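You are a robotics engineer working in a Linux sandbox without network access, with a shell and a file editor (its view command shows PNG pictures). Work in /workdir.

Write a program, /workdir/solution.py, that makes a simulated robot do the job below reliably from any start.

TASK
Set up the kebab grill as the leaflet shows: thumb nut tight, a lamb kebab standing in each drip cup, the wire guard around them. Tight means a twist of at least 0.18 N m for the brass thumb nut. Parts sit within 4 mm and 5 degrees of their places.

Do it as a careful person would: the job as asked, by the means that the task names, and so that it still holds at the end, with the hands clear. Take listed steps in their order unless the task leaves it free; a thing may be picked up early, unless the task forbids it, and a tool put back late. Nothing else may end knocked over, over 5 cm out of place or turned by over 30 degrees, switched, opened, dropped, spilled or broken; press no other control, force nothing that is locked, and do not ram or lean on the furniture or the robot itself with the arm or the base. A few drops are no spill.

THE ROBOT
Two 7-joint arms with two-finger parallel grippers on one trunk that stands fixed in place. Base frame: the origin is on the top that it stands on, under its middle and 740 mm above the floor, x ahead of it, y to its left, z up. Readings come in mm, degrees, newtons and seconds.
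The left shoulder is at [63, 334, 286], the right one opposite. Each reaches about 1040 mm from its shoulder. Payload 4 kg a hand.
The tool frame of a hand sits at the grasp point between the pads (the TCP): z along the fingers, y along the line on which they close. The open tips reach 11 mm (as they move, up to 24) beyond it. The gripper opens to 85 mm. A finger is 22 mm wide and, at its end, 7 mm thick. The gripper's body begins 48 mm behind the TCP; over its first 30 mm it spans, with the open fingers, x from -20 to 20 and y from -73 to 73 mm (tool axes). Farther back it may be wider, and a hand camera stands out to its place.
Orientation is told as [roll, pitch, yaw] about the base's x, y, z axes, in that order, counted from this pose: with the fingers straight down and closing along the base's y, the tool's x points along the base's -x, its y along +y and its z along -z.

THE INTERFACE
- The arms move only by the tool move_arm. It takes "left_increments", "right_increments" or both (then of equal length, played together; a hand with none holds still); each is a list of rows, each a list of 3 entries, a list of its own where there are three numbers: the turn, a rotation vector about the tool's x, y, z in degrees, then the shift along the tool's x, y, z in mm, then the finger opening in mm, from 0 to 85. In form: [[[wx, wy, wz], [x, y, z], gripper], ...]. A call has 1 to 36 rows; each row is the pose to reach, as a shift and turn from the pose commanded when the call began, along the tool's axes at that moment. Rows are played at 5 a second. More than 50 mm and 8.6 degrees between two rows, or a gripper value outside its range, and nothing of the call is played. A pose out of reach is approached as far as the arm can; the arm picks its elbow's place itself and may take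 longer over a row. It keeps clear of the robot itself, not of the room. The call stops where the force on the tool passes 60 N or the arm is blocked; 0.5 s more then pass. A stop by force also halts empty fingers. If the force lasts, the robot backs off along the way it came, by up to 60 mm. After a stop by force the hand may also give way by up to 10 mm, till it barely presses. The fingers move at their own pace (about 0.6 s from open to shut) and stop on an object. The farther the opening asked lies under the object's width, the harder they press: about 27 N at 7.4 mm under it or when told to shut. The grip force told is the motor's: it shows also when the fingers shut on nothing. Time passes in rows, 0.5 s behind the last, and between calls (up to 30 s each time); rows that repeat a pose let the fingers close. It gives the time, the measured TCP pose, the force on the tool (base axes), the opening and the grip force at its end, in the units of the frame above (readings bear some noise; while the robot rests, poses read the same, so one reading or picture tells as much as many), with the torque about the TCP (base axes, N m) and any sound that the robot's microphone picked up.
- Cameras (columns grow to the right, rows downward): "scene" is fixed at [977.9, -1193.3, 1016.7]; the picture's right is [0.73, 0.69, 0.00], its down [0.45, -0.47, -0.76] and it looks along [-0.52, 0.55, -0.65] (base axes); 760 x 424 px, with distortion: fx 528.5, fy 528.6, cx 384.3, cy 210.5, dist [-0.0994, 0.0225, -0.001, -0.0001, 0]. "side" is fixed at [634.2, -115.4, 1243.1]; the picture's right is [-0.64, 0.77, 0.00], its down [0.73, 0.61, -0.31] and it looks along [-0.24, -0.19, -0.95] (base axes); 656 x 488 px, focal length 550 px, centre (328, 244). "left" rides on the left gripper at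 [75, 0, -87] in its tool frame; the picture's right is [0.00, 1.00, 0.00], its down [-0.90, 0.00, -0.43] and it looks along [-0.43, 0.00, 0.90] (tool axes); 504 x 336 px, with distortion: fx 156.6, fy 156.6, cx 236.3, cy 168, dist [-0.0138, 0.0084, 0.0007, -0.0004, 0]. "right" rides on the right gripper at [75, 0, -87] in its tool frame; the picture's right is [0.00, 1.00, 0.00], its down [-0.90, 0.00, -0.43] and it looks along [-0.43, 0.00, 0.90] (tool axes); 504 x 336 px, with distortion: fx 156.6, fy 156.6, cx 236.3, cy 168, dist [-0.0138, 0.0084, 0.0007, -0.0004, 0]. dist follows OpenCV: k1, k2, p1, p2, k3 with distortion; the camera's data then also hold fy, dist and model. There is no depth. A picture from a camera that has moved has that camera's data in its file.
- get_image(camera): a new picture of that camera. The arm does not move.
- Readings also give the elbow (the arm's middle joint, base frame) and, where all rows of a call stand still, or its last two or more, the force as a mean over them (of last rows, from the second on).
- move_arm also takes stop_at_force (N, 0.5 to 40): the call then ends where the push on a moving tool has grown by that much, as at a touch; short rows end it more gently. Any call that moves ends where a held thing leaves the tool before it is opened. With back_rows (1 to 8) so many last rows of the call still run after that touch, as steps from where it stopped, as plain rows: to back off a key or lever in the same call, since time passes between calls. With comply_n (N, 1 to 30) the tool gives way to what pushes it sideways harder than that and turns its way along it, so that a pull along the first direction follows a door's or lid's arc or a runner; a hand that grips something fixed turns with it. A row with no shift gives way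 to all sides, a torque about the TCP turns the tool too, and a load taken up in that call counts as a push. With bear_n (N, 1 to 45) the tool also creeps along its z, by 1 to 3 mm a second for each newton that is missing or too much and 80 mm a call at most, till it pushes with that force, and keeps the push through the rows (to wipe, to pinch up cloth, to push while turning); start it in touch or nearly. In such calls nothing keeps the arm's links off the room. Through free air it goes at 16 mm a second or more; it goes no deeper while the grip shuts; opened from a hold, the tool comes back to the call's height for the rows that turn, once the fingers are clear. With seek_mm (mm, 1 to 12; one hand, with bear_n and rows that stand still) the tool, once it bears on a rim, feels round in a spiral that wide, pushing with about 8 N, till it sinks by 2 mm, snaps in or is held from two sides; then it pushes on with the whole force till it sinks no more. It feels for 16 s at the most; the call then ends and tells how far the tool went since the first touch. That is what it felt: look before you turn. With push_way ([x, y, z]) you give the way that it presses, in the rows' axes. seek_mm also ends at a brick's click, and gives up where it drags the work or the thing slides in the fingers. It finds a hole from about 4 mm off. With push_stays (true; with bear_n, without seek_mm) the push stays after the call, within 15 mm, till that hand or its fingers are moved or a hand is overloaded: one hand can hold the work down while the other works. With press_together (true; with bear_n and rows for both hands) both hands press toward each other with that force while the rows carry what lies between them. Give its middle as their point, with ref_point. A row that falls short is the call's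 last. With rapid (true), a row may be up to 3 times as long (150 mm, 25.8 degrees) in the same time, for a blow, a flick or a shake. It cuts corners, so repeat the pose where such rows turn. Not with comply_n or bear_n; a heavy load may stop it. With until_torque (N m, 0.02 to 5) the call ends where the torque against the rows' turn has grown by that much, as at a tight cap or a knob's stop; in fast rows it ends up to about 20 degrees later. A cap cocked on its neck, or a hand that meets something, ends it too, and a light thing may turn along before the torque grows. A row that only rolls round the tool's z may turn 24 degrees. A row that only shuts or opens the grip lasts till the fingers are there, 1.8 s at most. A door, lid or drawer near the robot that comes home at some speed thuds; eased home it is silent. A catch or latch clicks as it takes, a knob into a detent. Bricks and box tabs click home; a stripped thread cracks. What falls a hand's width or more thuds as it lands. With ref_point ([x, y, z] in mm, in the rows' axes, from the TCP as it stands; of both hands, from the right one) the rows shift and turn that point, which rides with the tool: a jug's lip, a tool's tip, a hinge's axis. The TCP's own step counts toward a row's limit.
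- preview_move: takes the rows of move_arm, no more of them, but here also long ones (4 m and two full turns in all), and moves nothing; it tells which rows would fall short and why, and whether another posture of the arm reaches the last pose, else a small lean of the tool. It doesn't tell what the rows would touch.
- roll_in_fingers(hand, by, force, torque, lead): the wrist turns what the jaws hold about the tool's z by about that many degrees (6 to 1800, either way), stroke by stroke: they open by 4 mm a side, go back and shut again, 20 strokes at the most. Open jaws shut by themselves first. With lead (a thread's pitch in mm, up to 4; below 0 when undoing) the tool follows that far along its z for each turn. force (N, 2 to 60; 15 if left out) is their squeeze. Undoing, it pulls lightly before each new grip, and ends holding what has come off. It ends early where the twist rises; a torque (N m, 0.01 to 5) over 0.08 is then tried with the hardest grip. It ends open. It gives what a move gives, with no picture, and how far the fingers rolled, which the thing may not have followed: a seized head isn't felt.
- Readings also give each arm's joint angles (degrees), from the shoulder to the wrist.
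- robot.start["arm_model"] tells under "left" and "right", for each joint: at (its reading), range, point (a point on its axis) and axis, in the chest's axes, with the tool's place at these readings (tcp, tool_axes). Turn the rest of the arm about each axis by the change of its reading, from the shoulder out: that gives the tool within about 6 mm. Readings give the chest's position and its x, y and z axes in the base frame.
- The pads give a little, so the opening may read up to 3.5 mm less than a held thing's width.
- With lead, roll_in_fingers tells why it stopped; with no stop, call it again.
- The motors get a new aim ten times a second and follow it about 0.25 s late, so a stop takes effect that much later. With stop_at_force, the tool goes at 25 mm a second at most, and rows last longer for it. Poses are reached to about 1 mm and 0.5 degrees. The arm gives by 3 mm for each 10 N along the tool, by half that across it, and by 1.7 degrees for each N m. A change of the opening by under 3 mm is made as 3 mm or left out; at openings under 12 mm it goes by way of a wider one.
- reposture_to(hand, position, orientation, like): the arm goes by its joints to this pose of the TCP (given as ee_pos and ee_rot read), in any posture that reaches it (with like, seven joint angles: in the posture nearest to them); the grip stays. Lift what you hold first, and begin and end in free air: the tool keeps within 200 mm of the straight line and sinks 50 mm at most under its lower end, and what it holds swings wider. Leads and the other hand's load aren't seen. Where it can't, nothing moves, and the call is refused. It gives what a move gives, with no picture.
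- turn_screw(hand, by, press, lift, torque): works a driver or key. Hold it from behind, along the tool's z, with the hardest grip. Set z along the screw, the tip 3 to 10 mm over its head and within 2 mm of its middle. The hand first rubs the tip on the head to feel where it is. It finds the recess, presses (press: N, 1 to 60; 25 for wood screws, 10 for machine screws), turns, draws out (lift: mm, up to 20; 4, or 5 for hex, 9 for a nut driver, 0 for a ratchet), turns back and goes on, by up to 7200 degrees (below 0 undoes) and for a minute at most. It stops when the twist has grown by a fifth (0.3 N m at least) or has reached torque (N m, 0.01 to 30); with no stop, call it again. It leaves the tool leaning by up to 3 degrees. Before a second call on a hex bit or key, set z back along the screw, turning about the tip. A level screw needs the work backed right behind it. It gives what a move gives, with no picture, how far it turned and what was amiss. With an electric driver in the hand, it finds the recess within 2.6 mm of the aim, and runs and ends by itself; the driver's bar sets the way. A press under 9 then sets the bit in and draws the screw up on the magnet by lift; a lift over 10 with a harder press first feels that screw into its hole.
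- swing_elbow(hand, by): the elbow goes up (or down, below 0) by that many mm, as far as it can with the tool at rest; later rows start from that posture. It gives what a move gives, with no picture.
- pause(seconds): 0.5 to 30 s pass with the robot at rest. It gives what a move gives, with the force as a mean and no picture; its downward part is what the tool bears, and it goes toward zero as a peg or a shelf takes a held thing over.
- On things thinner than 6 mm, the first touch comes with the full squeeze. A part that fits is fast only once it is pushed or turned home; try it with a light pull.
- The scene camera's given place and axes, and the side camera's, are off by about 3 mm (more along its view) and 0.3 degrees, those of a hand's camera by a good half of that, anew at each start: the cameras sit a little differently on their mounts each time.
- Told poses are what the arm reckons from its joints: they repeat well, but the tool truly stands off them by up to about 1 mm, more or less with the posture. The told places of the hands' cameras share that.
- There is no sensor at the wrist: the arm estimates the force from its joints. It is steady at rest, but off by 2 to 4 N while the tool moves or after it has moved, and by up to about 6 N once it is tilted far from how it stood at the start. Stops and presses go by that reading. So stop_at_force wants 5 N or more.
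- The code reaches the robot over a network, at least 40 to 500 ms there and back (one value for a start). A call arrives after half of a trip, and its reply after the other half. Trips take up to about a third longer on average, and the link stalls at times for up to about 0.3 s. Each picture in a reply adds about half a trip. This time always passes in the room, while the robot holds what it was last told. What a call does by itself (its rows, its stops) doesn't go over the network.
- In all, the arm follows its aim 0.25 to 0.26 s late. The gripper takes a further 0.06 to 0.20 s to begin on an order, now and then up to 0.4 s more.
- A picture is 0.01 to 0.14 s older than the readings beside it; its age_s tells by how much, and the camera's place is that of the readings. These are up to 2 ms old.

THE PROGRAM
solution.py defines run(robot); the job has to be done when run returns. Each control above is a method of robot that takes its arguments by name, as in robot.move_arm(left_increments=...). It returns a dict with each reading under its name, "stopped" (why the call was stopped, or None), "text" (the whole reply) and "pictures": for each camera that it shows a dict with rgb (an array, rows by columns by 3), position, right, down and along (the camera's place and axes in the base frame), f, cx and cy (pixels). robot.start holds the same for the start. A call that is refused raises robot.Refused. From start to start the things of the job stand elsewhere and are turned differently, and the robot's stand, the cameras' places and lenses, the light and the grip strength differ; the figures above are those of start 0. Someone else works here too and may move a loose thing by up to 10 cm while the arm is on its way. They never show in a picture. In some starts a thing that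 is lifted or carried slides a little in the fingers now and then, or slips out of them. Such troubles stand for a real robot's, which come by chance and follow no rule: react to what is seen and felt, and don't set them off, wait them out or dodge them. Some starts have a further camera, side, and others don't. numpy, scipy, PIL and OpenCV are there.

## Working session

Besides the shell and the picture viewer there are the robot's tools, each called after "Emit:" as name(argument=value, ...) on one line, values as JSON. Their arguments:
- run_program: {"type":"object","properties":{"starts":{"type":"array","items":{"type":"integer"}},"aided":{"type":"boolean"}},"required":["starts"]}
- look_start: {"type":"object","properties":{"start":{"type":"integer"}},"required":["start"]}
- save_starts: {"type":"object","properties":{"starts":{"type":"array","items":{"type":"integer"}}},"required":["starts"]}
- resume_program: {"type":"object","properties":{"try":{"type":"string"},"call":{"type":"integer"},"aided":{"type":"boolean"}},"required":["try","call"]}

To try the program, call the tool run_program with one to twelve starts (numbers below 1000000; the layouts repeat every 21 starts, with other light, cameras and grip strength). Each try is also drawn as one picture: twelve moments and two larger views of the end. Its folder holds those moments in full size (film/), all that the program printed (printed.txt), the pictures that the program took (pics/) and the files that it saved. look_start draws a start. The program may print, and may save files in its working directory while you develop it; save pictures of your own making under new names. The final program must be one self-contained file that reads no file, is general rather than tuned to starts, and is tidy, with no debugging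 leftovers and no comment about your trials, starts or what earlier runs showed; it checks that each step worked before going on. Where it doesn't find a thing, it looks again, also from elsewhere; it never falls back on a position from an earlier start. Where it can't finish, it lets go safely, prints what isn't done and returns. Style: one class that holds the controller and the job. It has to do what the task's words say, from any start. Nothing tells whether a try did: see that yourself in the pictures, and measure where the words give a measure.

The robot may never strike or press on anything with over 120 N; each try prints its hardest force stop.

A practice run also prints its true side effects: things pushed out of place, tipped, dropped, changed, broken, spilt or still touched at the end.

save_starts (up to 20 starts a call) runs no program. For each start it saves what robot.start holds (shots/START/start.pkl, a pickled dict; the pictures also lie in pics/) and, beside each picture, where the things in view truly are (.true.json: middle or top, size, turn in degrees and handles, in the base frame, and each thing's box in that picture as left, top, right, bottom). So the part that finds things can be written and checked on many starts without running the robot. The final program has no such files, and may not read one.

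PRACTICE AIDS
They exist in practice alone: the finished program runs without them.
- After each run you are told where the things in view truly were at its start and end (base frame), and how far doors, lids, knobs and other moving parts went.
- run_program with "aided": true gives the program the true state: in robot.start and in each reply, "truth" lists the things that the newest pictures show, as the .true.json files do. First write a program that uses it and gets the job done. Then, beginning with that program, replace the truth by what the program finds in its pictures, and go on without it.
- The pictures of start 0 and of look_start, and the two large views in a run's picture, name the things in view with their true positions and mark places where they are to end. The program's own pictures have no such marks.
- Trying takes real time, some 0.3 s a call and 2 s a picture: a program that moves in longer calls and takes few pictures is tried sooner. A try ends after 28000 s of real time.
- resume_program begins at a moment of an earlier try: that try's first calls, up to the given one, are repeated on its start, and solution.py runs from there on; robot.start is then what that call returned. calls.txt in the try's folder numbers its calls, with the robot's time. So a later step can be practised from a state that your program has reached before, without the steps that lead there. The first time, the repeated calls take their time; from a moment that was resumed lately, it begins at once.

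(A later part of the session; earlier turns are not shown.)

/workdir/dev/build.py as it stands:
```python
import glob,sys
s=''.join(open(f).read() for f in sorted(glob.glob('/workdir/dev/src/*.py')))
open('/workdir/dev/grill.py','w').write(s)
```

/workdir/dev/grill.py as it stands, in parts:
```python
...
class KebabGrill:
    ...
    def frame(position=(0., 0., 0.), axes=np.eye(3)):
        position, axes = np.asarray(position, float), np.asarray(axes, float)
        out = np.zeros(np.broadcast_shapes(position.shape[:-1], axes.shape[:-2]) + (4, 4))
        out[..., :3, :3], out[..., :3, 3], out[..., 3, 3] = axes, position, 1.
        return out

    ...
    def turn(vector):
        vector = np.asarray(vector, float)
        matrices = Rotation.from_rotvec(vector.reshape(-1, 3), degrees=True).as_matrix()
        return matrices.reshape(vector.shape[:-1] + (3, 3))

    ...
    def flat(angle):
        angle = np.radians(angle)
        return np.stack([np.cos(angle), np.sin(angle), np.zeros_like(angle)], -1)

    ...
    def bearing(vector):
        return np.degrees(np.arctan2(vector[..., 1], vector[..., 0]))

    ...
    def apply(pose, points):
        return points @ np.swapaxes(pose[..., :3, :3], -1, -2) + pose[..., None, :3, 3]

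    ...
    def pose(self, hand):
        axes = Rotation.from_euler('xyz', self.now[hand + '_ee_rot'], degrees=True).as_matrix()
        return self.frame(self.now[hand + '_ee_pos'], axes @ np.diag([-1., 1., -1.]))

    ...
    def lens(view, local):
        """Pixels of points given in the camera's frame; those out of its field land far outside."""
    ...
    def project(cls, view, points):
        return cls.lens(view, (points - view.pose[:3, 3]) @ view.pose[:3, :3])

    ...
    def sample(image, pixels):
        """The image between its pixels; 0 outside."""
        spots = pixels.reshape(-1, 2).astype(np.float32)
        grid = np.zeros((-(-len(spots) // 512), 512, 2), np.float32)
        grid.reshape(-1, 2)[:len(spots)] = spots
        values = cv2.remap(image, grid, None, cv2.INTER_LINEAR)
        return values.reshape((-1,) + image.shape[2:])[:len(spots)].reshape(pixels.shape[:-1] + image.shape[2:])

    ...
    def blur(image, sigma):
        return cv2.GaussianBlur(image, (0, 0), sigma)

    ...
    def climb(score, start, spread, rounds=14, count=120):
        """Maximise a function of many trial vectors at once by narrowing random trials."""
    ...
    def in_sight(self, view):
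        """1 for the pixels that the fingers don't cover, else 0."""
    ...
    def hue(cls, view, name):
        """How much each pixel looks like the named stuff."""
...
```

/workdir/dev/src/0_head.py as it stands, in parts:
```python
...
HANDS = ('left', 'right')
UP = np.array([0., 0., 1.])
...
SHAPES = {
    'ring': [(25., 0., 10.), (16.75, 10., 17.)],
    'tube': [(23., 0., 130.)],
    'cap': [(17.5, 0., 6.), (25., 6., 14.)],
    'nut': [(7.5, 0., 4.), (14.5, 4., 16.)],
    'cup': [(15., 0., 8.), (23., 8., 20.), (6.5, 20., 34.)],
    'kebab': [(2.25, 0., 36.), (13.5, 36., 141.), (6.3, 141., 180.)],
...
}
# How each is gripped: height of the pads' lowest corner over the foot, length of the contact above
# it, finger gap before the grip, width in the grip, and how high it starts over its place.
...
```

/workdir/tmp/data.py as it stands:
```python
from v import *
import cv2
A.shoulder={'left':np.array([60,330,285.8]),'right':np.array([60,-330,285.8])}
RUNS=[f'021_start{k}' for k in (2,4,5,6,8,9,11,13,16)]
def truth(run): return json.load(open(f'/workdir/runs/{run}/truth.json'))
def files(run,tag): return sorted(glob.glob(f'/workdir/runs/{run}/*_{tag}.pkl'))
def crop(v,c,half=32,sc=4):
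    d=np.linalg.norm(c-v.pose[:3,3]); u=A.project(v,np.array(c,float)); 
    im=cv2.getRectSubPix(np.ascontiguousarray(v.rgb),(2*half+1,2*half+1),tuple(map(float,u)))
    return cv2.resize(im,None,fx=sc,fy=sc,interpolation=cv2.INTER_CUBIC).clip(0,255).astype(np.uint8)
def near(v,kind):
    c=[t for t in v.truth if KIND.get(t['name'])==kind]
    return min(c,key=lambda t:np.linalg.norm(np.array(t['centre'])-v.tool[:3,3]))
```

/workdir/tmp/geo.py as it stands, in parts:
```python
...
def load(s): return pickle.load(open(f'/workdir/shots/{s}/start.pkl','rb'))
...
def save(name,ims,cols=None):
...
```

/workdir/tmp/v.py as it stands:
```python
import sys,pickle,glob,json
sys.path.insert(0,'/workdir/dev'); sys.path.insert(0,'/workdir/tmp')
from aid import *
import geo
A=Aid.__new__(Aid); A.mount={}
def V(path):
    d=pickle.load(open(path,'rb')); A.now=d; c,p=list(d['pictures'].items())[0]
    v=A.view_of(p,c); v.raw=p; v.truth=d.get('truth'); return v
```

```bash
cd /workdir; python - <<'E'
p='/workdir/dev/src/0_head.py'; s=open(p).read()
s=s.replace('''# How each is gripped''','''# What shows of each in a picture: rims (radius, height, weight; a weight under 0 marks a lower rim,
# of which the near half shows), a dark hole (height, radius in it, radius on its wall, weight) and
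# straight sides (radius, from, to, weight).
MARKS = {
    'ring': Item(rims=[(25., 10., .45), (25., 0., -.1), (9.25, 17., .25)], hole=(17., 6., 13., .3), sides=None),
    'tube': Item(rims=[(23., 130., .35), (19., 130., .15), (23., 0., -.15)], hole=None, sides=(23., 5., 125., .5)),
    'cap': Item(rims=[(25., 14., .65)], hole=(14., 1., 7., .35), sides=None),
    'nut': Item(rims=[(14.5, 16., .65)], hole=(16., 1., 7., .35), sides=None),
    'cup': Item(rims=[(23., 20., .65), (6.5, 34., .15)], hole=(34., 2., 5.7, .25), sides=None),
}
# How each is gripped''')
open(p,'w').write(s)
E
cat > dev/src/5_parts.py <<'E'

    # ---------------------------------------------------------------- finding the round parts

    def edges(self, view, soft=0.):
        """For each pixel the direction of the edge there, as its doubled angle, scaled by its clarity."""
        if not hasattr(view, 'edges'):
            logs = np.log(self.blur(view.rgb, .7) + 15)
            layers = 2.5 * logs - 1.5 * logs.mean(axis=-1, keepdims=True)
            x, y = cv2.Scharr(layers, -1, 1, 0) / 32, cv2.Scharr(layers, -1, 0, 1) / 32
            xx, yy, xy = (x * x).sum(-1), (y * y).sum(-1), (x * y).sum(-1)
            scale = self.in_sight(view) / (1.5 * self.blur(xx + yy, 2.) + .4 * (xx + yy) + .003)
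            view.edges = {0.: np.dstack([(yy - xx) * scale, -2 * xy * scale])}
        if soft not in view.edges:
            view.edges[soft] = self.blur(view.edges[0.], soft) * (1 + soft / 2)
        return view.edges[soft]

    def along(self, view, pixels, tangents, soft):
        """How well edges of the picture run through the pixels in the given directions."""
        field, (x, y) = self.sample(self.edges(view, soft), pixels), np.moveaxis(tangents, -1, 0)
        return (field[..., 0] * (x * x - y * y) + field[..., 1] * 2 * x * y) / (x * x + y * y + 1e-6)

    def match(self, view, kind, poses, soft=0.):
        """How well a part of this kind shows at each of the poses, from 0 to about 1."""
        marks = MARKS[kind]
        local = (np.linalg.inv(view.pose) @ poses).astype(np.float32)
        eye = np.linalg.inv(local)[:, :3, 3]

        def seen(points):
            return self.lens(view, self.apply(local, points.astype(np.float32)))

        total = np.zeros(len(poses))
        for radius, height, weight in marks.rims:
            around = self.flat(np.linspace(0., 360., int(12 + radius), endpoint=False))
            pixels = seen(radius * around + height * UP)
            values = self.along(view, pixels, np.roll(pixels, 1, axis=1) - np.roll(pixels, -1, axis=1), soft)
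            if weight < 0:
                values *= 2 * (eye @ around.T > radius)
            total += abs(weight) * values.mean(axis=1)
        if marks.hole:
            height, inner, outer, weight = marks.hole
            around = self.flat(np.arange(0., 360., 45.))
            hole, wall = (self.sample(self.hue(view, 'light'), seen(radius * around + height * UP)) for radius in (inner, outer))
            shown = self.sample(self.in_sight(view), seen(outer * around + height * UP)).min(axis=1)
            total += weight * shown * np.tanh((wall - hole) / .3).mean(axis=1)
        if marks.sides:
            radius, low, high, weight = marks.sides
            graze = np.degrees(np.arccos(np.minimum(radius / np.hypot(eye[:, 0], eye[:, 1]), 1.)))
            for side in (-1, 1):
                pixels = seen(radius * self.flat(self.bearing(eye) + side * graze)[:, None]
                              + np.linspace(low, high, 16)[:, None] * UP)
                total += weight / 2 * self.along(view, pixels, np.gradient(pixels, axis=1), soft).mean(axis=1) * (graze > 0)
        return total

    def nudged(self, pose, pivot, changes):
        """The pose shifted by changes[:3] and turned by changes[3:] about the point `pivot` up its axis."""
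        centre = pose[:3, 3] + pivot * pose[:3, 2]
        axes = self.turn(changes[..., 3:]) @ pose[:3, :3]
        return self.frame(centre + changes[..., :3] - pivot * axes[..., 2], axes)

    def fit(self, views, kind, pose, freedoms, soft=0., rounds=12, count=100):
        """The best match near `pose`; the rows of `freedoms` are the likely shifts and turns."""
        freedoms, pivot = np.array(freedoms, float), MARKS[kind].rims[0][1]

        def score(trials):
            poses = self.nudged(pose, pivot, trials @ freedoms)
            return sum(self.match(view, kind, poses, soft) for view in views) / len(views) - .004 * (trials ** 2).sum(axis=1)

        best, top = self.climb(score, np.zeros(len(freedoms)), np.ones(len(freedoms)), rounds, count)
        return self.nudged(pose, pivot, best @ freedoms), top
E
python dev/build.py; cd tmp; cat >> data.py <<'E'
import time,grill
MOUNTS=pickle.load(open('/workdir/tmp/mounts.pkl','rb'))
def use(run): A.mount={h:MOUNTS[run,h] for h in HANDS if (run,h) in MOUNTS}
def draw(v,kind,pose,half=32,sc=4,others=()):
    c=pose[:3,3]+pose[:3,2]*grill.SHAPES[kind][-1][2]/2; im=crop(v,c,half,sc); u=A.project(v,c); m=grill.MARKS[kind]
    circles=[(r,z) for r,z,w in m.rims]+([(m.hole[1],m.hole[0])] if m.hole else [])
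    for r,z in circles:
        px=(A.project(v,A.apply(pose,r*A.flat(np.arange(0,360,15.))+z*UP))-u+half+.5)*sc-.5
        for p in px: cv2.circle(im,tuple(np.round(p).astype(int).tolist()),1,(0,255,0),-1)
    return im
def tilt(P): return np.degrees(np.arccos(P[2,2]))
def mid(kind,P): return P[:3,3]+P[:3,2]*grill.SHAPES[kind][-1][2]/2
def sees(v,c,margin=25):
    u=A.project(v,np.array(c,float)); return margin<u[0]<504-margin and margin<u[1]<336-margin and A.sample(A.in_sight(v),u[None])[0]>.9
E
cat > t12.py <<'E'
from data import *
ims=[]
for r in RUNS:
    use(r); sv=[V(f) for f in files(r,'survey')]
    for t in truth(r):
        k=KIND.get(t['name'])
        if k not in('cup','ring','cap'): continue
        c=np.array(t['centre']); vs=[v for v in sv if sees(v,c)]
        out=[];t0=time.time()
        for kind in ('cup','cap','ring'):
            P=A.frame(c+[2,-2,0]-UP*HEIGHT[kind]/2)
            P,s=A.fit(vs,kind,P,np.diag([3,3,4,14,14,0])[:5],1.,8)
            P,s=A.fit(vs,kind,P,np.diag([1,1,2,5,5,0])[:5],0.,8)
            out.append(s)
            if kind==k: best=P
        if k!='cup' or t['tilt']>3 or np.argmax(out)!=0 or np.linalg.norm(mid(k,best)-c)>2.5: print(r[9:],k,len(vs),np.array(out),'err',mid(k,best)-c,'tilt %d/%d'%(tilt(best),t['tilt']),'' if ('cup','cap','ring')[np.argmax(out)]==k else 'WRONG','%.1f'%(time.time()-t0))
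E
python t12.py
```

```text
2 ring 5 [0.54 0.71 0.89] err [-0.03 -0.5   0.52] tilt 9/12  0.6
2 cap 6 [0.6  0.93 0.51] err [-0.54 -0.4  -0.93] tilt 1/0  0.4
2 cup 4 [0.43 0.44 0.42] err [ 1.03 -1.75 -4.81] tilt 15/23 WRONG 0.2
2 cup 4 [0.5  0.38 0.22] err [-0.63  0.28  1.  ] tilt 26/28  0.2
4 ring 5 [0.61 0.72 0.8 ] err [-0.36  0.7  -0.72] tilt 4/0  0.4
4 cap 6 [0.49 0.72 0.45] err [-0.9   0.07 -0.14] tilt 5/0  0.3
4 cup 3 [0.37 0.42 0.21] err [ 0.38  0.71 -1.08] tilt 23/30 WRONG 0.2
4 cup 3 [0.64 0.54 0.45] err [ 0.56  0.46 -0.16] tilt 1/6  0.2
4 cup 6 [0.62 0.65 0.46] err [ 0.55 -0.88  0.44] tilt 5/0 WRONG 0.3
5 ring 5 [0.51 0.73 0.85] err [-0.68  1.02 -1.22] tilt 4/0  0.4
5 cap 5 [0.57 0.86 0.51] err [-1.5   0.95 -1.03] tilt 5/7  0.3
5 cup 3 [0.69 0.71 0.45] err [ 0.22 -0.8  -0.15] tilt 5/0 WRONG 0.2
5 cup 3 [0.71 0.63 0.43] err [ 0.39  1.24 -2.59] tilt 2/0  0.2
5 cup 3 [0.5  0.57 0.4 ] err [ 0.08  1.78 -0.26] tilt 20/26 WRONG 0.2
6 ring 5 [0.48 0.73 0.9 ] err [-0.29 -0.6  -0.83] tilt 4/0  0.4
6 cap 5 [0.63 0.95 0.54] err [-0.49 -0.67 -0.87] tilt 0/0  0.3
6 cup 3 [0.73 0.55 0.44] err [ 0.13 -0.58 -0.24] tilt 2/6  0.2
8 ring 5 [0.59 0.82 0.89] err [-0.39 -0.02  0.82] tilt 1/0  0.4
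8 cap 5 [0.55 0.95 0.52] err [-0.58 -0.01 -0.33] tilt 5/7  0.3
8 cup 3 [0.77 0.71 0.54] err [-0.47 -0.04  1.37] tilt 2/6  0.2
8 cup 3 [0.62 0.68 0.46] err [ 0.11 -0.07  1.03] tilt 23/28 WRONG 0.2
8 cup 5 [0.67 0.61 0.44] err [-0.83 -0.15  0.39] tilt 0/6  0.3
9 ring 5 [0.49 0.76 0.88] err [-0.67 -0.33 -0.71] tilt 4/0  0.4
9 cap 6 [0.56 0.88 0.47] err [-0.4  -0.47 -0.17] tilt 1/0  0.3
9 cup 6 [0.59 0.6  0.43] err [-0.28 -0.08  1.66] tilt 1/6 WRONG 0.3
9 cup 3 [0.48 0.55 0.41] err [-0.06 -0.19 -1.42] tilt 22/28 WRONG 0.2
11 ring 5 [0.62 0.77 0.85] err [-0.85 -0.3   0.28] tilt 3/0  0.4
11 cap 6 [0.58 0.89 0.5 ] err [-0.92  0.11 -0.58] tilt 2/0  0.3
11 cup 3 [0.73 0.57 0.47] err [-0.7  -0.37  0.77] tilt 4/6  0.2
11 cup 3 [0.76 0.77 0.51] err [-0.85 -0.51 -0.25] tilt 4/0 WRONG 0.2
11 cup 3 [0.49 0.61 0.35] err [-1.26  0.28  1.75] tilt 26/31 WRONG 0.2
11 cup 3 [0.48 0.57 0.36] err [-1.58 -0.71  2.44] tilt 25/32 WRONG 0.2
13 ring 5 [0.49 0.76 0.85] err [-1.06  0.97  1.69] tilt 4/0  0.4
13 cap 6 [0.54 0.84 0.48] err [-1.27  1.11  0.89] tilt 4/0  0.3
13 cup 6 [0.68 0.53 0.42] err [-0.43  2.22 -1.21] tilt 4/0  0.3
13 cup 3 [0.42 0.49 0.34] err [-1.05  1.32  2.27] tilt 25/33 WRONG 0.2
13 cup 5 [0.56 0.61 0.45] err [-0.03  0.75 -0.53] tilt 3/0 WRONG 0.3
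16 ring 5 [0.62 0.76 0.83] err [-0.4   0.09 -0.37] tilt 3/0  0.4
16 cap 6 [0.41 0.67 0.41] err [-0.33  0.13 -0.82] tilt 14/20  0.4
16 cup 3 [0.69 0.74 0.52] err [ 0.31 -0.9   0.9 ] tilt 5/0 WRONG 0.2
16 cup 5 [0.51 0.61 0.42] err [-1.41 -0.41 -0.87] tilt 6/0 WRONG 0.3
16 cup 5 [0.39 0.41 0.27] err [ 0.07 -0.4   0.98] tilt 3/0 WRONG 0.3
16 cup 6 [0.69 0.71 0.49] err [ 0.52 -0.65  0.09] tilt 4/0 WRONG 0.3
```

```bash
cd /workdir/tmp; cat > t13.py <<'E'
from data import *
ims=[];E=[]
for r in RUNS:
    use(r); fs=sorted(glob.glob(f'/workdir/runs/{r}/*.pkl'))
    for i,f in enumerate(fs):
        k=f.split('_')[-1][:-4]
        if k not in('cup',) or i+1>=len(fs) or 'hover' not in fs[i+1]: continue
        vs=[V(f),V(fs[i+1])]; t=near(vs[1],k); c=np.array(t['centre'])
        P=A.frame(c+[2,-2,0]-UP*HEIGHT[k]/2)
        P,s=A.fit(vs,k,P,np.diag([3,3,4,16,16,0])[:5],1.2,10,150)
        P,s=A.fit(vs,k,P,np.diag([1.5,1.5,2,8,8,0])[:5],0.,10)
        E.append([*(mid(k,P)-c),tilt(P)-t['tilt']])
        if t['tilt']>3 or s<.5 or tilt(P)>4:
            print(r[9:],k,'%.2f'%s,'err',mid(k,P)-c,'tilt %d/%d'%(tilt(P),t['tilt']))
            ims+=[draw(v,k,P,30,3) for v in vs]
E=np.array(E);print(E.mean(0),E.std(0))
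geo.save('a.png',ims[:48],8)
E
python t13.py
```

```text
2 cup 0.75 err [-0.09 -1.06 -0.7 ] tilt 18/23
2 cup 0.79 err [0.64 0.09 0.1 ] tilt 5/0
2 cup 0.76 err [ 0.05  0.26 -0.94] tilt 4/0
2 cup 0.69 err [-0.68 -0.23  0.75] tilt 25/28
4 cup 0.59 err [0.38 0.83 1.23] tilt 25/30
4 cup 0.71 err [0.41 1.17 1.92] tilt 4/0
4 cup 0.71 err [0.25 1.28 2.85] tilt 8/6
4 cup 0.69 err [0.47 0.76 1.76] tilt 4/0
4 cup 0.69 err [0.29 2.35 0.57] tilt 7/0
5 cup 0.78 err [1.22 0.4  3.53] tilt 4/0
5 cup 0.80 err [ 0.12  1.19 -0.15] tilt 21/26
5 cup 0.75 err [0.83 1.42 2.89] tilt 4/0
6 cup 0.79 err [-0.1   0.91  0.16] tilt 6/0
6 cup 0.79 err [0.17 0.42 0.33] tilt 4/6
8 cup 0.82 err [-0.58  0.08  1.78] tilt 4/6
8 cup 0.77 err [ 0.32 -0.17 -0.7 ] tilt 25/28
8 cup 0.77 err [-0.78 -0.22  1.28] tilt 4/6
9 cup 0.81 err [-0.03  0.28  1.79] tilt 5/6
9 cup 0.73 err [ 0.46  0.79 -0.34] tilt 22/28
11 cup 0.76 err [-0.29 -0.83  1.05] tilt 8/6
11 cup 0.78 err [-0.23 -0.55  2.18] tilt 4/0
11 cup 0.73 err [-0.36  0.34 -1.65] tilt 24/31
11 cup 0.75 err [-0.45 -0.56 -0.84] tilt 26/32
13 cup 0.71 err [ 0.08  1.39 -0.01] tilt 6/0
13 cup 0.76 err [0.35 0.1  0.91] tilt 29/33
16 cup 0.71 err [-0.54  0.08  0.86] tilt 4/0
16 cup 0.74 err [-0.5   0.55  0.78] tilt 5/0
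16 cup 0.73 err [-0.07  0.24  0.3 ] tilt 4/0
16 cup 0.73 err [-0.22  0.2   1.15] tilt 4/0
[0.02 0.38 0.87 1.94] [0.47 0.7  1.24 3.36]
```

View /workdir/tmp/a.png

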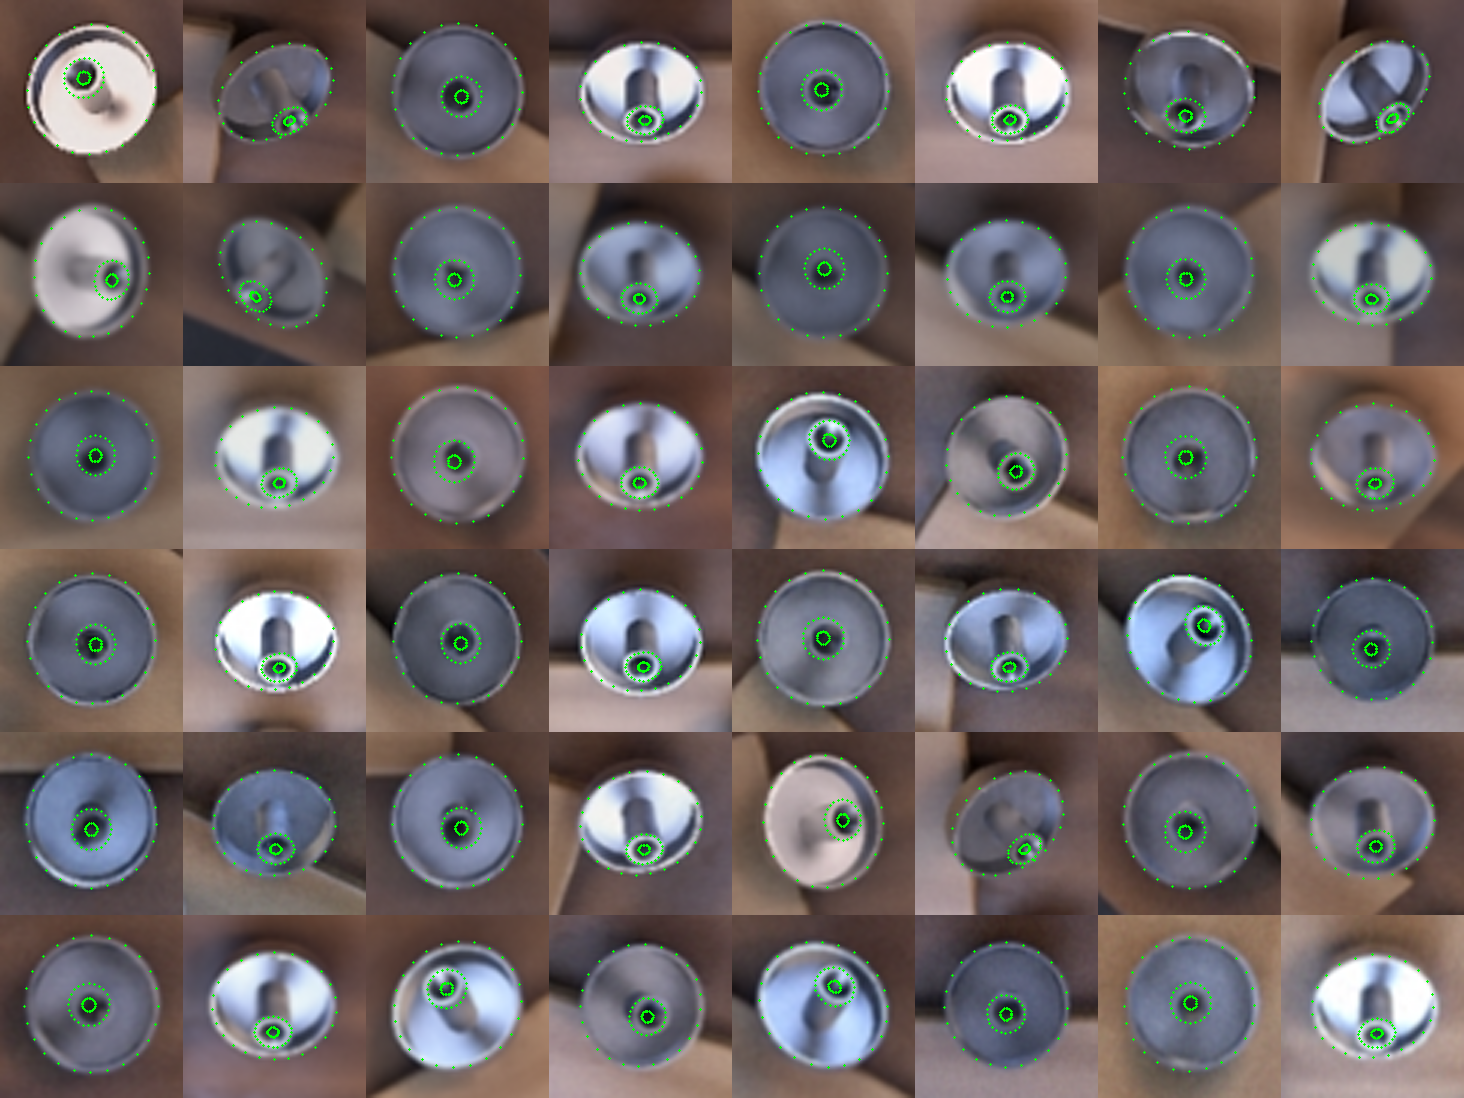

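```bash
cd /workdir/tmp; cat > t14.py <<'E'
from data import *
def collect(k):
  S=[]
  for r in RUNS:
    use(r); fs=sorted(glob.glob(f'/workdir/runs/{r}/*.pkl')); allv=[V(f) for f in fs[1:]]
    for t in truth(r):
        if KIND.get(t['name'])!=k or t['tilt']>0: continue
        c=np.array(t['centre']); foot=c-UP*HEIGHT[k]/2; foot[2]=round(foot[2],-1)
        for v in allv:
            top=foot+UP*HEIGHT[k]
            if sees(v,top) and np.linalg.norm(v.pose[:3,3]-top)<260:
                P,s=A.fit([v],k,A.frame(foot),np.diag([1.,1,0,0,0,0])[:2],0.,6,50)
                if s>.45: S.append((v,foot,P))
  return S
def scan(S,rs,zs,half=None):
    M=np.zeros((len(zs),len(rs)))
    ar=A.flat(np.arange(0,360,10.))
    for v,foot,P in S:
        pts=foot+rs[None,:,None,None]*ar+zs[:,None,None,None]*UP
        px=A.project(v,pts); val=A.along(v,px,np.roll(px,1,2)-np.roll(px,-1,2),0.)
        M+=val.mean(-1)/len(S)
    return M
from scipy import ndimage
for k,rs,zs in (('cup',np.arange(2,27,.25),np.arange(5,40,.5)),('ring',np.arange(6,28,.25),np.arange(-3,22,.5)),('cap',np.arange(2,28,.25),np.arange(5,20,.5)),('tube',np.arange(15,28,.25),np.arange(120,140,.5))):
    S=collect(k); M=scan(S,rs,zs)
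    pk=np.argwhere((M==ndimage.maximum_filter(M,5))&(M>.15))
    print(k,len(S),[(float(rs[j]),float(zs[i]),round(float(M[i,j]),2)) for i,j in pk])
E
python t14.py
```

```text
cup 213 [(25.5, 5.5, 0.29), (5.5, 9.0, 0.26), (22.25, 10.0, 0.31), (20.25, 13.5, 0.33), (23.75, 20.5, 0.67), (4.0, 33.5, 0.43)]
ring 30 [(9.25, 0.5, 0.29), (18.25, 0.5, 0.24), (8.5, 5.0, 0.3), (26.25, 10.0, 0.76), (17.25, 10.5, 0.35), (8.75, 17.5, 0.77), (17.0, 17.5, 0.44), (24.5, 21.5, 0.33)]
cap 24 [(25.25, 12.5, 0.72), (3.0, 14.0, 0.59)]
tube 25 [(18.25, 130.0, 0.53), (23.0, 130.0, 0.66), (20.0, 135.5, 0.49)]
```

```bash
cd /workdir; python - <<'E'
p='/workdir/dev/src/0_head.py'; s=open(p).read()
a=s.index("    'ring': Item(rims"); b=s.index("}\n# How each is gripped")
s=s[:a]+'''    'ring': Item(rims=[(26.2, 10., .4), (26.2, 0., -.1), (8.8, 17.3, .25), (17., 17.3, .1)], hole=(17., 6., 13., .2),
                 sides=None),
    'tube': Item(rims=[(23., 130., .35), (18.3, 130., .2), (23., 0., -.15)], hole=None, sides=(23., 5., 125., .5)),
    'cap': Item(rims=[(25.2, 13.5, .55), (25.2, 6., -.1), (3., 14., .15)], hole=(14., 1., 7., .25), sides=None),
    'nut': Item(rims=[(14.5, 16., .55), (14.5, 4., -.1), (3., 16., .15)], hole=(16., 1., 7., .25), sides=None),
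    'cup': Item(rims=[(23.7, 20.5, .6), (4., 33.7, .3)], hole=(33.7, 2., 5.7, .15), sides=None),
'''+s[b:]
s=s.replace("'ring': [(25., 0., 10.), (16.75, 10., 17.)]","'ring': [(26., 0., 10.), (17., 10., 17.)]").replace("(23., 8., 20.), (6.5, 20., 34.)","(24., 8., 20.), (7., 20., 34.)")
open(p,'w').write(s)
E
python dev/build.py; cd tmp; python t13.py; python -c "
from data import *
print({t['name']:t['size'] for t in truth(RUNS[0])})"
```

```text
2 cup 0.72 err [-0.19 -0.61 -0.12] tilt 22/23
2 cup 0.62 err [-0.41  0.12 -0.29] tilt 26/28
4 cup 0.62 err [0.54 1.18 0.12] tilt 27/30
4 cup 0.79 err [-0.28  1.11  0.67] tilt 5/6
5 cup 0.73 err [0.7  1.53 0.52] tilt 4/0
5 cup 0.80 err [-0.51  0.97  0.31] tilt 24/26
6 cup 0.82 err [-0.71  0.09  0.58] tilt 6/6
8 cup 0.83 err [-0.92  0.22  0.59] tilt 5/6
8 cup 0.78 err [-0.17 -0.46 -1.04] tilt 26/28
8 cup 0.80 err [-0.39 -0.14 -0.17] tilt 4/6
9 cup 0.89 err [-0.23  0.63  0.3 ] tilt 4/6
9 cup 0.69 err [ 0.11  1.12 -1.31] tilt 25/28
11 cup 0.83 err [-0.89 -0.98 -0.49] tilt 6/6
11 cup 0.73 err [-0.61  0.28  0.05] tilt 29/31
11 cup 0.80 err [-0.88 -0.7  -1.14] tilt 30/32
13 cup 0.77 err [-0.1  -0.06  0.01] tilt 33/33
[-0.33  0.19 -0.09  0.67] [0.47 0.62 0.78 1.31]
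{'orange grill base': [214.0, 214.0, 204.0], 'ceramic ring': [52.0, 49.0, 17.0], 'glass tube': [46.0, 46.0, 130.0], 'tube cap': [50.0, 48.0, 14.0], 'drip cup': [47.0, 45.0, 34.0], 'lamb kebab': [27.0, 27.0, 180.0]}
```

```bash
cd /workdir/tmp; cat > t15.py <<'E'
from data import *
from scipy import ndimage
def rims(views,centres,radius):
    ar=A.flat(np.arange(0,360,20.)).astype(np.float32); tot=np.zeros(len(centres)); cool=tot.copy(); brass=tot.copy(); w=tot+.3
    for v in views:
        c=A.project(v,centres); sel=np.flatnonzero(A.sample(A.in_sight(v),c)>.9)
        px=A.project(v,centres[sel,None]+radius*ar); c=c[sel,None]
        wt=(300/np.linalg.norm(centres[sel]-v.pose[:3,3],axis=1))**3
        tot[sel]+=wt*A.along(v,px,np.roll(px,1,1)-np.roll(px,-1,1),1.2).mean(1); w[sel]+=wt
        for acc,name,sg in((cool,'warmth',-1),(brass,'brass',1)):
            h=A.hue(v,name); acc[sel]+=wt*np.clip(sg*(A.sample(h,c+.65*(px-c))-A.sample(h,c+1.35*(px-c)))/.15,-1,1).mean(1)
    return tot/w,cool/w,brass/w
if __name__=='__main__':
  ims=[]
  for r in RUNS:
    use(r); sv=[V(f) for f in files(r,'survey')]; G=np.array(truth(r)[0]['centre'])*[1,1,0]
    xs,ys=np.arange(-240,260,4.),np.arange(-680,100,4.); t0=time.time()
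    grid=G+np.stack(np.meshgrid(xs,ys,[0.],indexing='ij'),-1)[:,:,0]
    def smap(R,zs,f): return np.max([f(*rims(sv,(grid+z*UP).reshape(-1,3),R)).reshape(grid.shape[:2]) for z in zs],0)
    big=smap(23.5,(14,27),lambda e,c,b:e*.6+c*.4); nut=smap(14.5,(21,),lambda e,c,b:e*.5+b*.5); tube=smap(22,(135,),lambda e,c,b:e)
    T=[t for t in truth(r) if KIND.get(t['name']) in('cup','cap','ring','tube')]
    s=''
    for nm,M,n in(('big',big,13),('nut',nut,3),('tube',tube,3)):
        pk=np.argwhere(M==ndimage.maximum_filter(M,11)); pk=pk[np.argsort(-M[tuple(pk.T)])][:n]; s+=f'\n  {nm} '
        for i,j in pk:
            d=[np.linalg.norm(grid[i,j,:2]-t['centre'][:2]) for t in T]; k=np.argmin(d)
            s+='%.2f%s '%(M[i,j],KIND[T[k]['name']][:2] if d[k]<12 else '(%d,%d)'%(xs[i],ys[j]))
    print(r,'%.1f'%(time.time()-t0),s)
E
python t15.py
```

```text
021_start2 2.0 
  big 0.85(52,-260) 0.80ca 0.80cu 0.76cu 0.72cu 0.64cu 0.61ri 0.61cu 0.56cu 0.45(0,-500) 0.44(0,-600) 0.28(-4,-128) 0.26(28,-128) 
  nut 0.73(-28,-468) 0.62(120,-656) 0.53(160,-664) 
  tube 0.38(-152,-288) 0.33(72,-84) 0.32(-204,-432) 
021_start4 1.6 
  big 0.86(52,-260) 0.85cu 0.80cu 0.74cu 0.74cu 0.68cu 0.67ri 0.65ca 0.60cu 0.29tu 0.27(24,-72) 0.27(-68,-12) 0.26(-4,-128) 
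  nut 0.71(12,-504) 0.64(124,-656) 0.55(160,-668) 
  tube 0.68tu 0.36(-200,-272) 0.35(-196,-224) 
021_start5 1.8 
  big 0.83(52,-252) 0.80cu 0.78cu 0.73cu 0.72cu 0.67ca 0.67ri 0.65cu 0.63cu 0.46tu 0.27(12,-68) 0.27(-72,-12) 0.24(-216,-672) 
  nut 0.70(-108,-460) 0.63(120,-648) 0.55(160,-660) 
  tube 0.64tu 0.30(-220,-208) 0.29(76,-84) 
021_start6 2.2 
  big 0.79(52,-252) 0.77cu 0.77cu 0.76cu 0.75cu 0.74cu 0.71cu 0.69ca 0.67ri 0.43(-132,-324) 0.43(-232,-332) 0.26(72,16) 0.26(-72,-12) 
  nut 0.75(140,-324) 0.63(120,-648) 0.54(160,-656) 
  tube 0.35(72,-84) 0.32(-60,-64) 0.31(-52,-20) 
021_start8 1.5 
  big 0.76(52,-296) 0.75cu 0.70cu 0.66cu 0.66cu 0.62cu 0.60cu 0.56ca 0.55ri 0.40tu 0.26(-52,-120) 0.26(72,-16) 0.26(-208,-672) 
  nut 0.68(184,-352) 0.63(120,-648) 0.54(160,-660) 
  tube 0.47tu 0.35(72,-84) 0.31(-60,-64) 
021_start9 1.6 
  big 0.84(52,-244) 0.74cu 0.73cu 0.71cu 0.68ri 0.68cu 0.67ca 0.66cu 0.54cu 0.35tu 0.26(-72,-12) 0.25(-208,-664) 0.25(16,-76) 
  nut 0.70(-84,-316) 0.64(120,-640) 0.56(160,-648) 
  tube 0.54tu 0.31(-68,-64) 0.30(-60,-16) 
021_start11 1.6 
  big 0.83(48,-252) 0.77ca 0.74cu 0.72cu 0.70cu 0.68cu 0.61cu 0.59ri 0.59cu 0.35tu 0.26(-52,-120) 0.26(-72,-16) 0.25(20,-76) 
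  nut 0.76(-72,-364) 0.58(120,-648) 0.53(160,-656) 
  tube 0.50tu 0.33(-64,-64) 0.33(72,-84) 
021_start13 1.6 
  big 0.82(48,-252) 0.77cu 0.77cu 0.72cu 0.70cu 0.70cu 0.69ca 0.67ri 0.59cu 0.40tu 0.26(-212,-672) 0.25(-72,-16) 0.23(40,-120) 
  nut 0.79(-8,-316) 0.65(120,-648) 0.57(160,-656) 
  tube 0.50tu 0.40(-184,-292) 0.33(-64,-64) 
021_start16 1.6 
  big 0.81(52,-252) 0.76cu 0.76cu 0.75cu 0.69ri 0.67ca 0.66cu 0.65cu 0.57cu 0.37tu 0.31(12,-76) 0.26(72,16) 0.25(44,-48) 
  nut 0.84(52,-360) 0.62(120,-652) 0.56(160,-660) 
  tube 0.47tu 0.34(172,-36) 0.29(136,-596) 
```

```bash
cd /workdir/tmp; cat > t16.py <<'E'
from data import *
def rough(v,P,z):
    ar=A.flat(np.arange(0,360,20.)); L=A.hue(v,'light')
    val=A.sample(L,A.project(v,A.apply(P,(np.array([8,12,16,20.])[:,None,None]*ar+z*UP).reshape(-1,3)))).reshape(4,-1)
    X=(np.array([8,12,16,20.])[:,None,None]*ar).reshape(-1,3); X[:,2]=1
    e=val.ravel()-X@np.linalg.lstsq(X,val.ravel(),rcond=None)[0]
    return e.std()
R=[]
for r in RUNS:
    use(r); sv=[V(f) for f in files(r,'survey')]
    for t in truth(r):
        k=KIND.get(t['name'])
        if k not in('cup','ring','cap'): continue
        c=np.array(t['centre']); vs=sorted([v for v in sv if sees(v,c)],key=lambda v:np.linalg.norm(v.pose[:3,3]-c))[:4]
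        out=[]
        for kind in ('cup','cap','ring'):
            P=A.frame(c+[2,-2,0]-UP*HEIGHT[kind]/2)
            P,s=A.fit(vs,kind,P,np.diag([3,3,5,18,18,0])[:5],1.,8)
            P,s=A.fit(vs,kind,P,np.diag([1,1,2,6,6,0])[:5],0.,8)
            out.append(s)
            if kind=='cap': ro=np.median([rough(v,P,14) for v in vs])
        R.append((k,*out,ro,r))
for k in('cup','cap','ring'):
    X=np.array([x[1:5] for x in R if x[0]==k]); print(k,'own',np.sort(X[:,('cup','cap','ring').index(k)]))
    print(' cap-cup',np.sort(X[:,1]-X[:,0])[-12:],'\n ring-max',np.sort(X[:,2]-X[:,:2].max(1))[-9:],'\n rough',np.sort(X[:,3])[:12].round(3)*10)
E
python t16.py
```

```text
cup own [0.38 0.39 0.41 0.45 0.46 0.49 0.49 0.5  0.51 0.53 0.54 0.61 0.63 0.65 0.68 0.69 0.69 0.69 0.7  0.7  0.71 0.72 0.72 0.72 0.73 0.73 0.73 0.74 0.74 0.74 0.75 0.75 0.75 0.76 0.76 0.77 0.78 0.78 0.78
 0.79 0.79 0.8  0.81 0.81 0.81 0.81 0.81 0.81 0.82 0.83 0.83 0.86 0.87 0.88]
 cap-cup [-0.09 -0.09 -0.08 -0.05 -0.03 -0.02 -0.    0.    0.02  0.03  0.07  0.07] 
 ring-max [-0.21 -0.21 -0.21 -0.2  -0.19 -0.17 -0.16 -0.14 -0.13] 
 rough [0.83 0.83 0.95 0.97 0.99 1.03 1.04 1.04 1.06 1.09 1.11 1.11]
cap own [0.69 0.71 0.83 0.88 0.89 0.91 0.92 0.92 0.94]
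 cap-cup [0.14 0.18 0.2  0.21 0.22 0.23 0.24 0.25 0.37] 
 ring-max [-0.52 -0.5  -0.49 -0.49 -0.49 -0.46 -0.39 -0.31 -0.29] 
 rough [0.05 0.07 0.07 0.07 0.09 0.1  0.13 0.19 0.44]
ring own [0.76 0.79 0.79 0.8  0.8  0.83 0.83 0.85 0.85]
 cap-cup [0.17 0.19 0.21 0.22 0.23 0.24 0.28 0.28 0.29] 
 ring-max [0.05 0.05 0.05 0.06 0.06 0.09 0.1  0.12 0.15] 
 rough [1.96 2.33 2.62 2.67 2.69 2.69 2.92 3.43 3.49]
```

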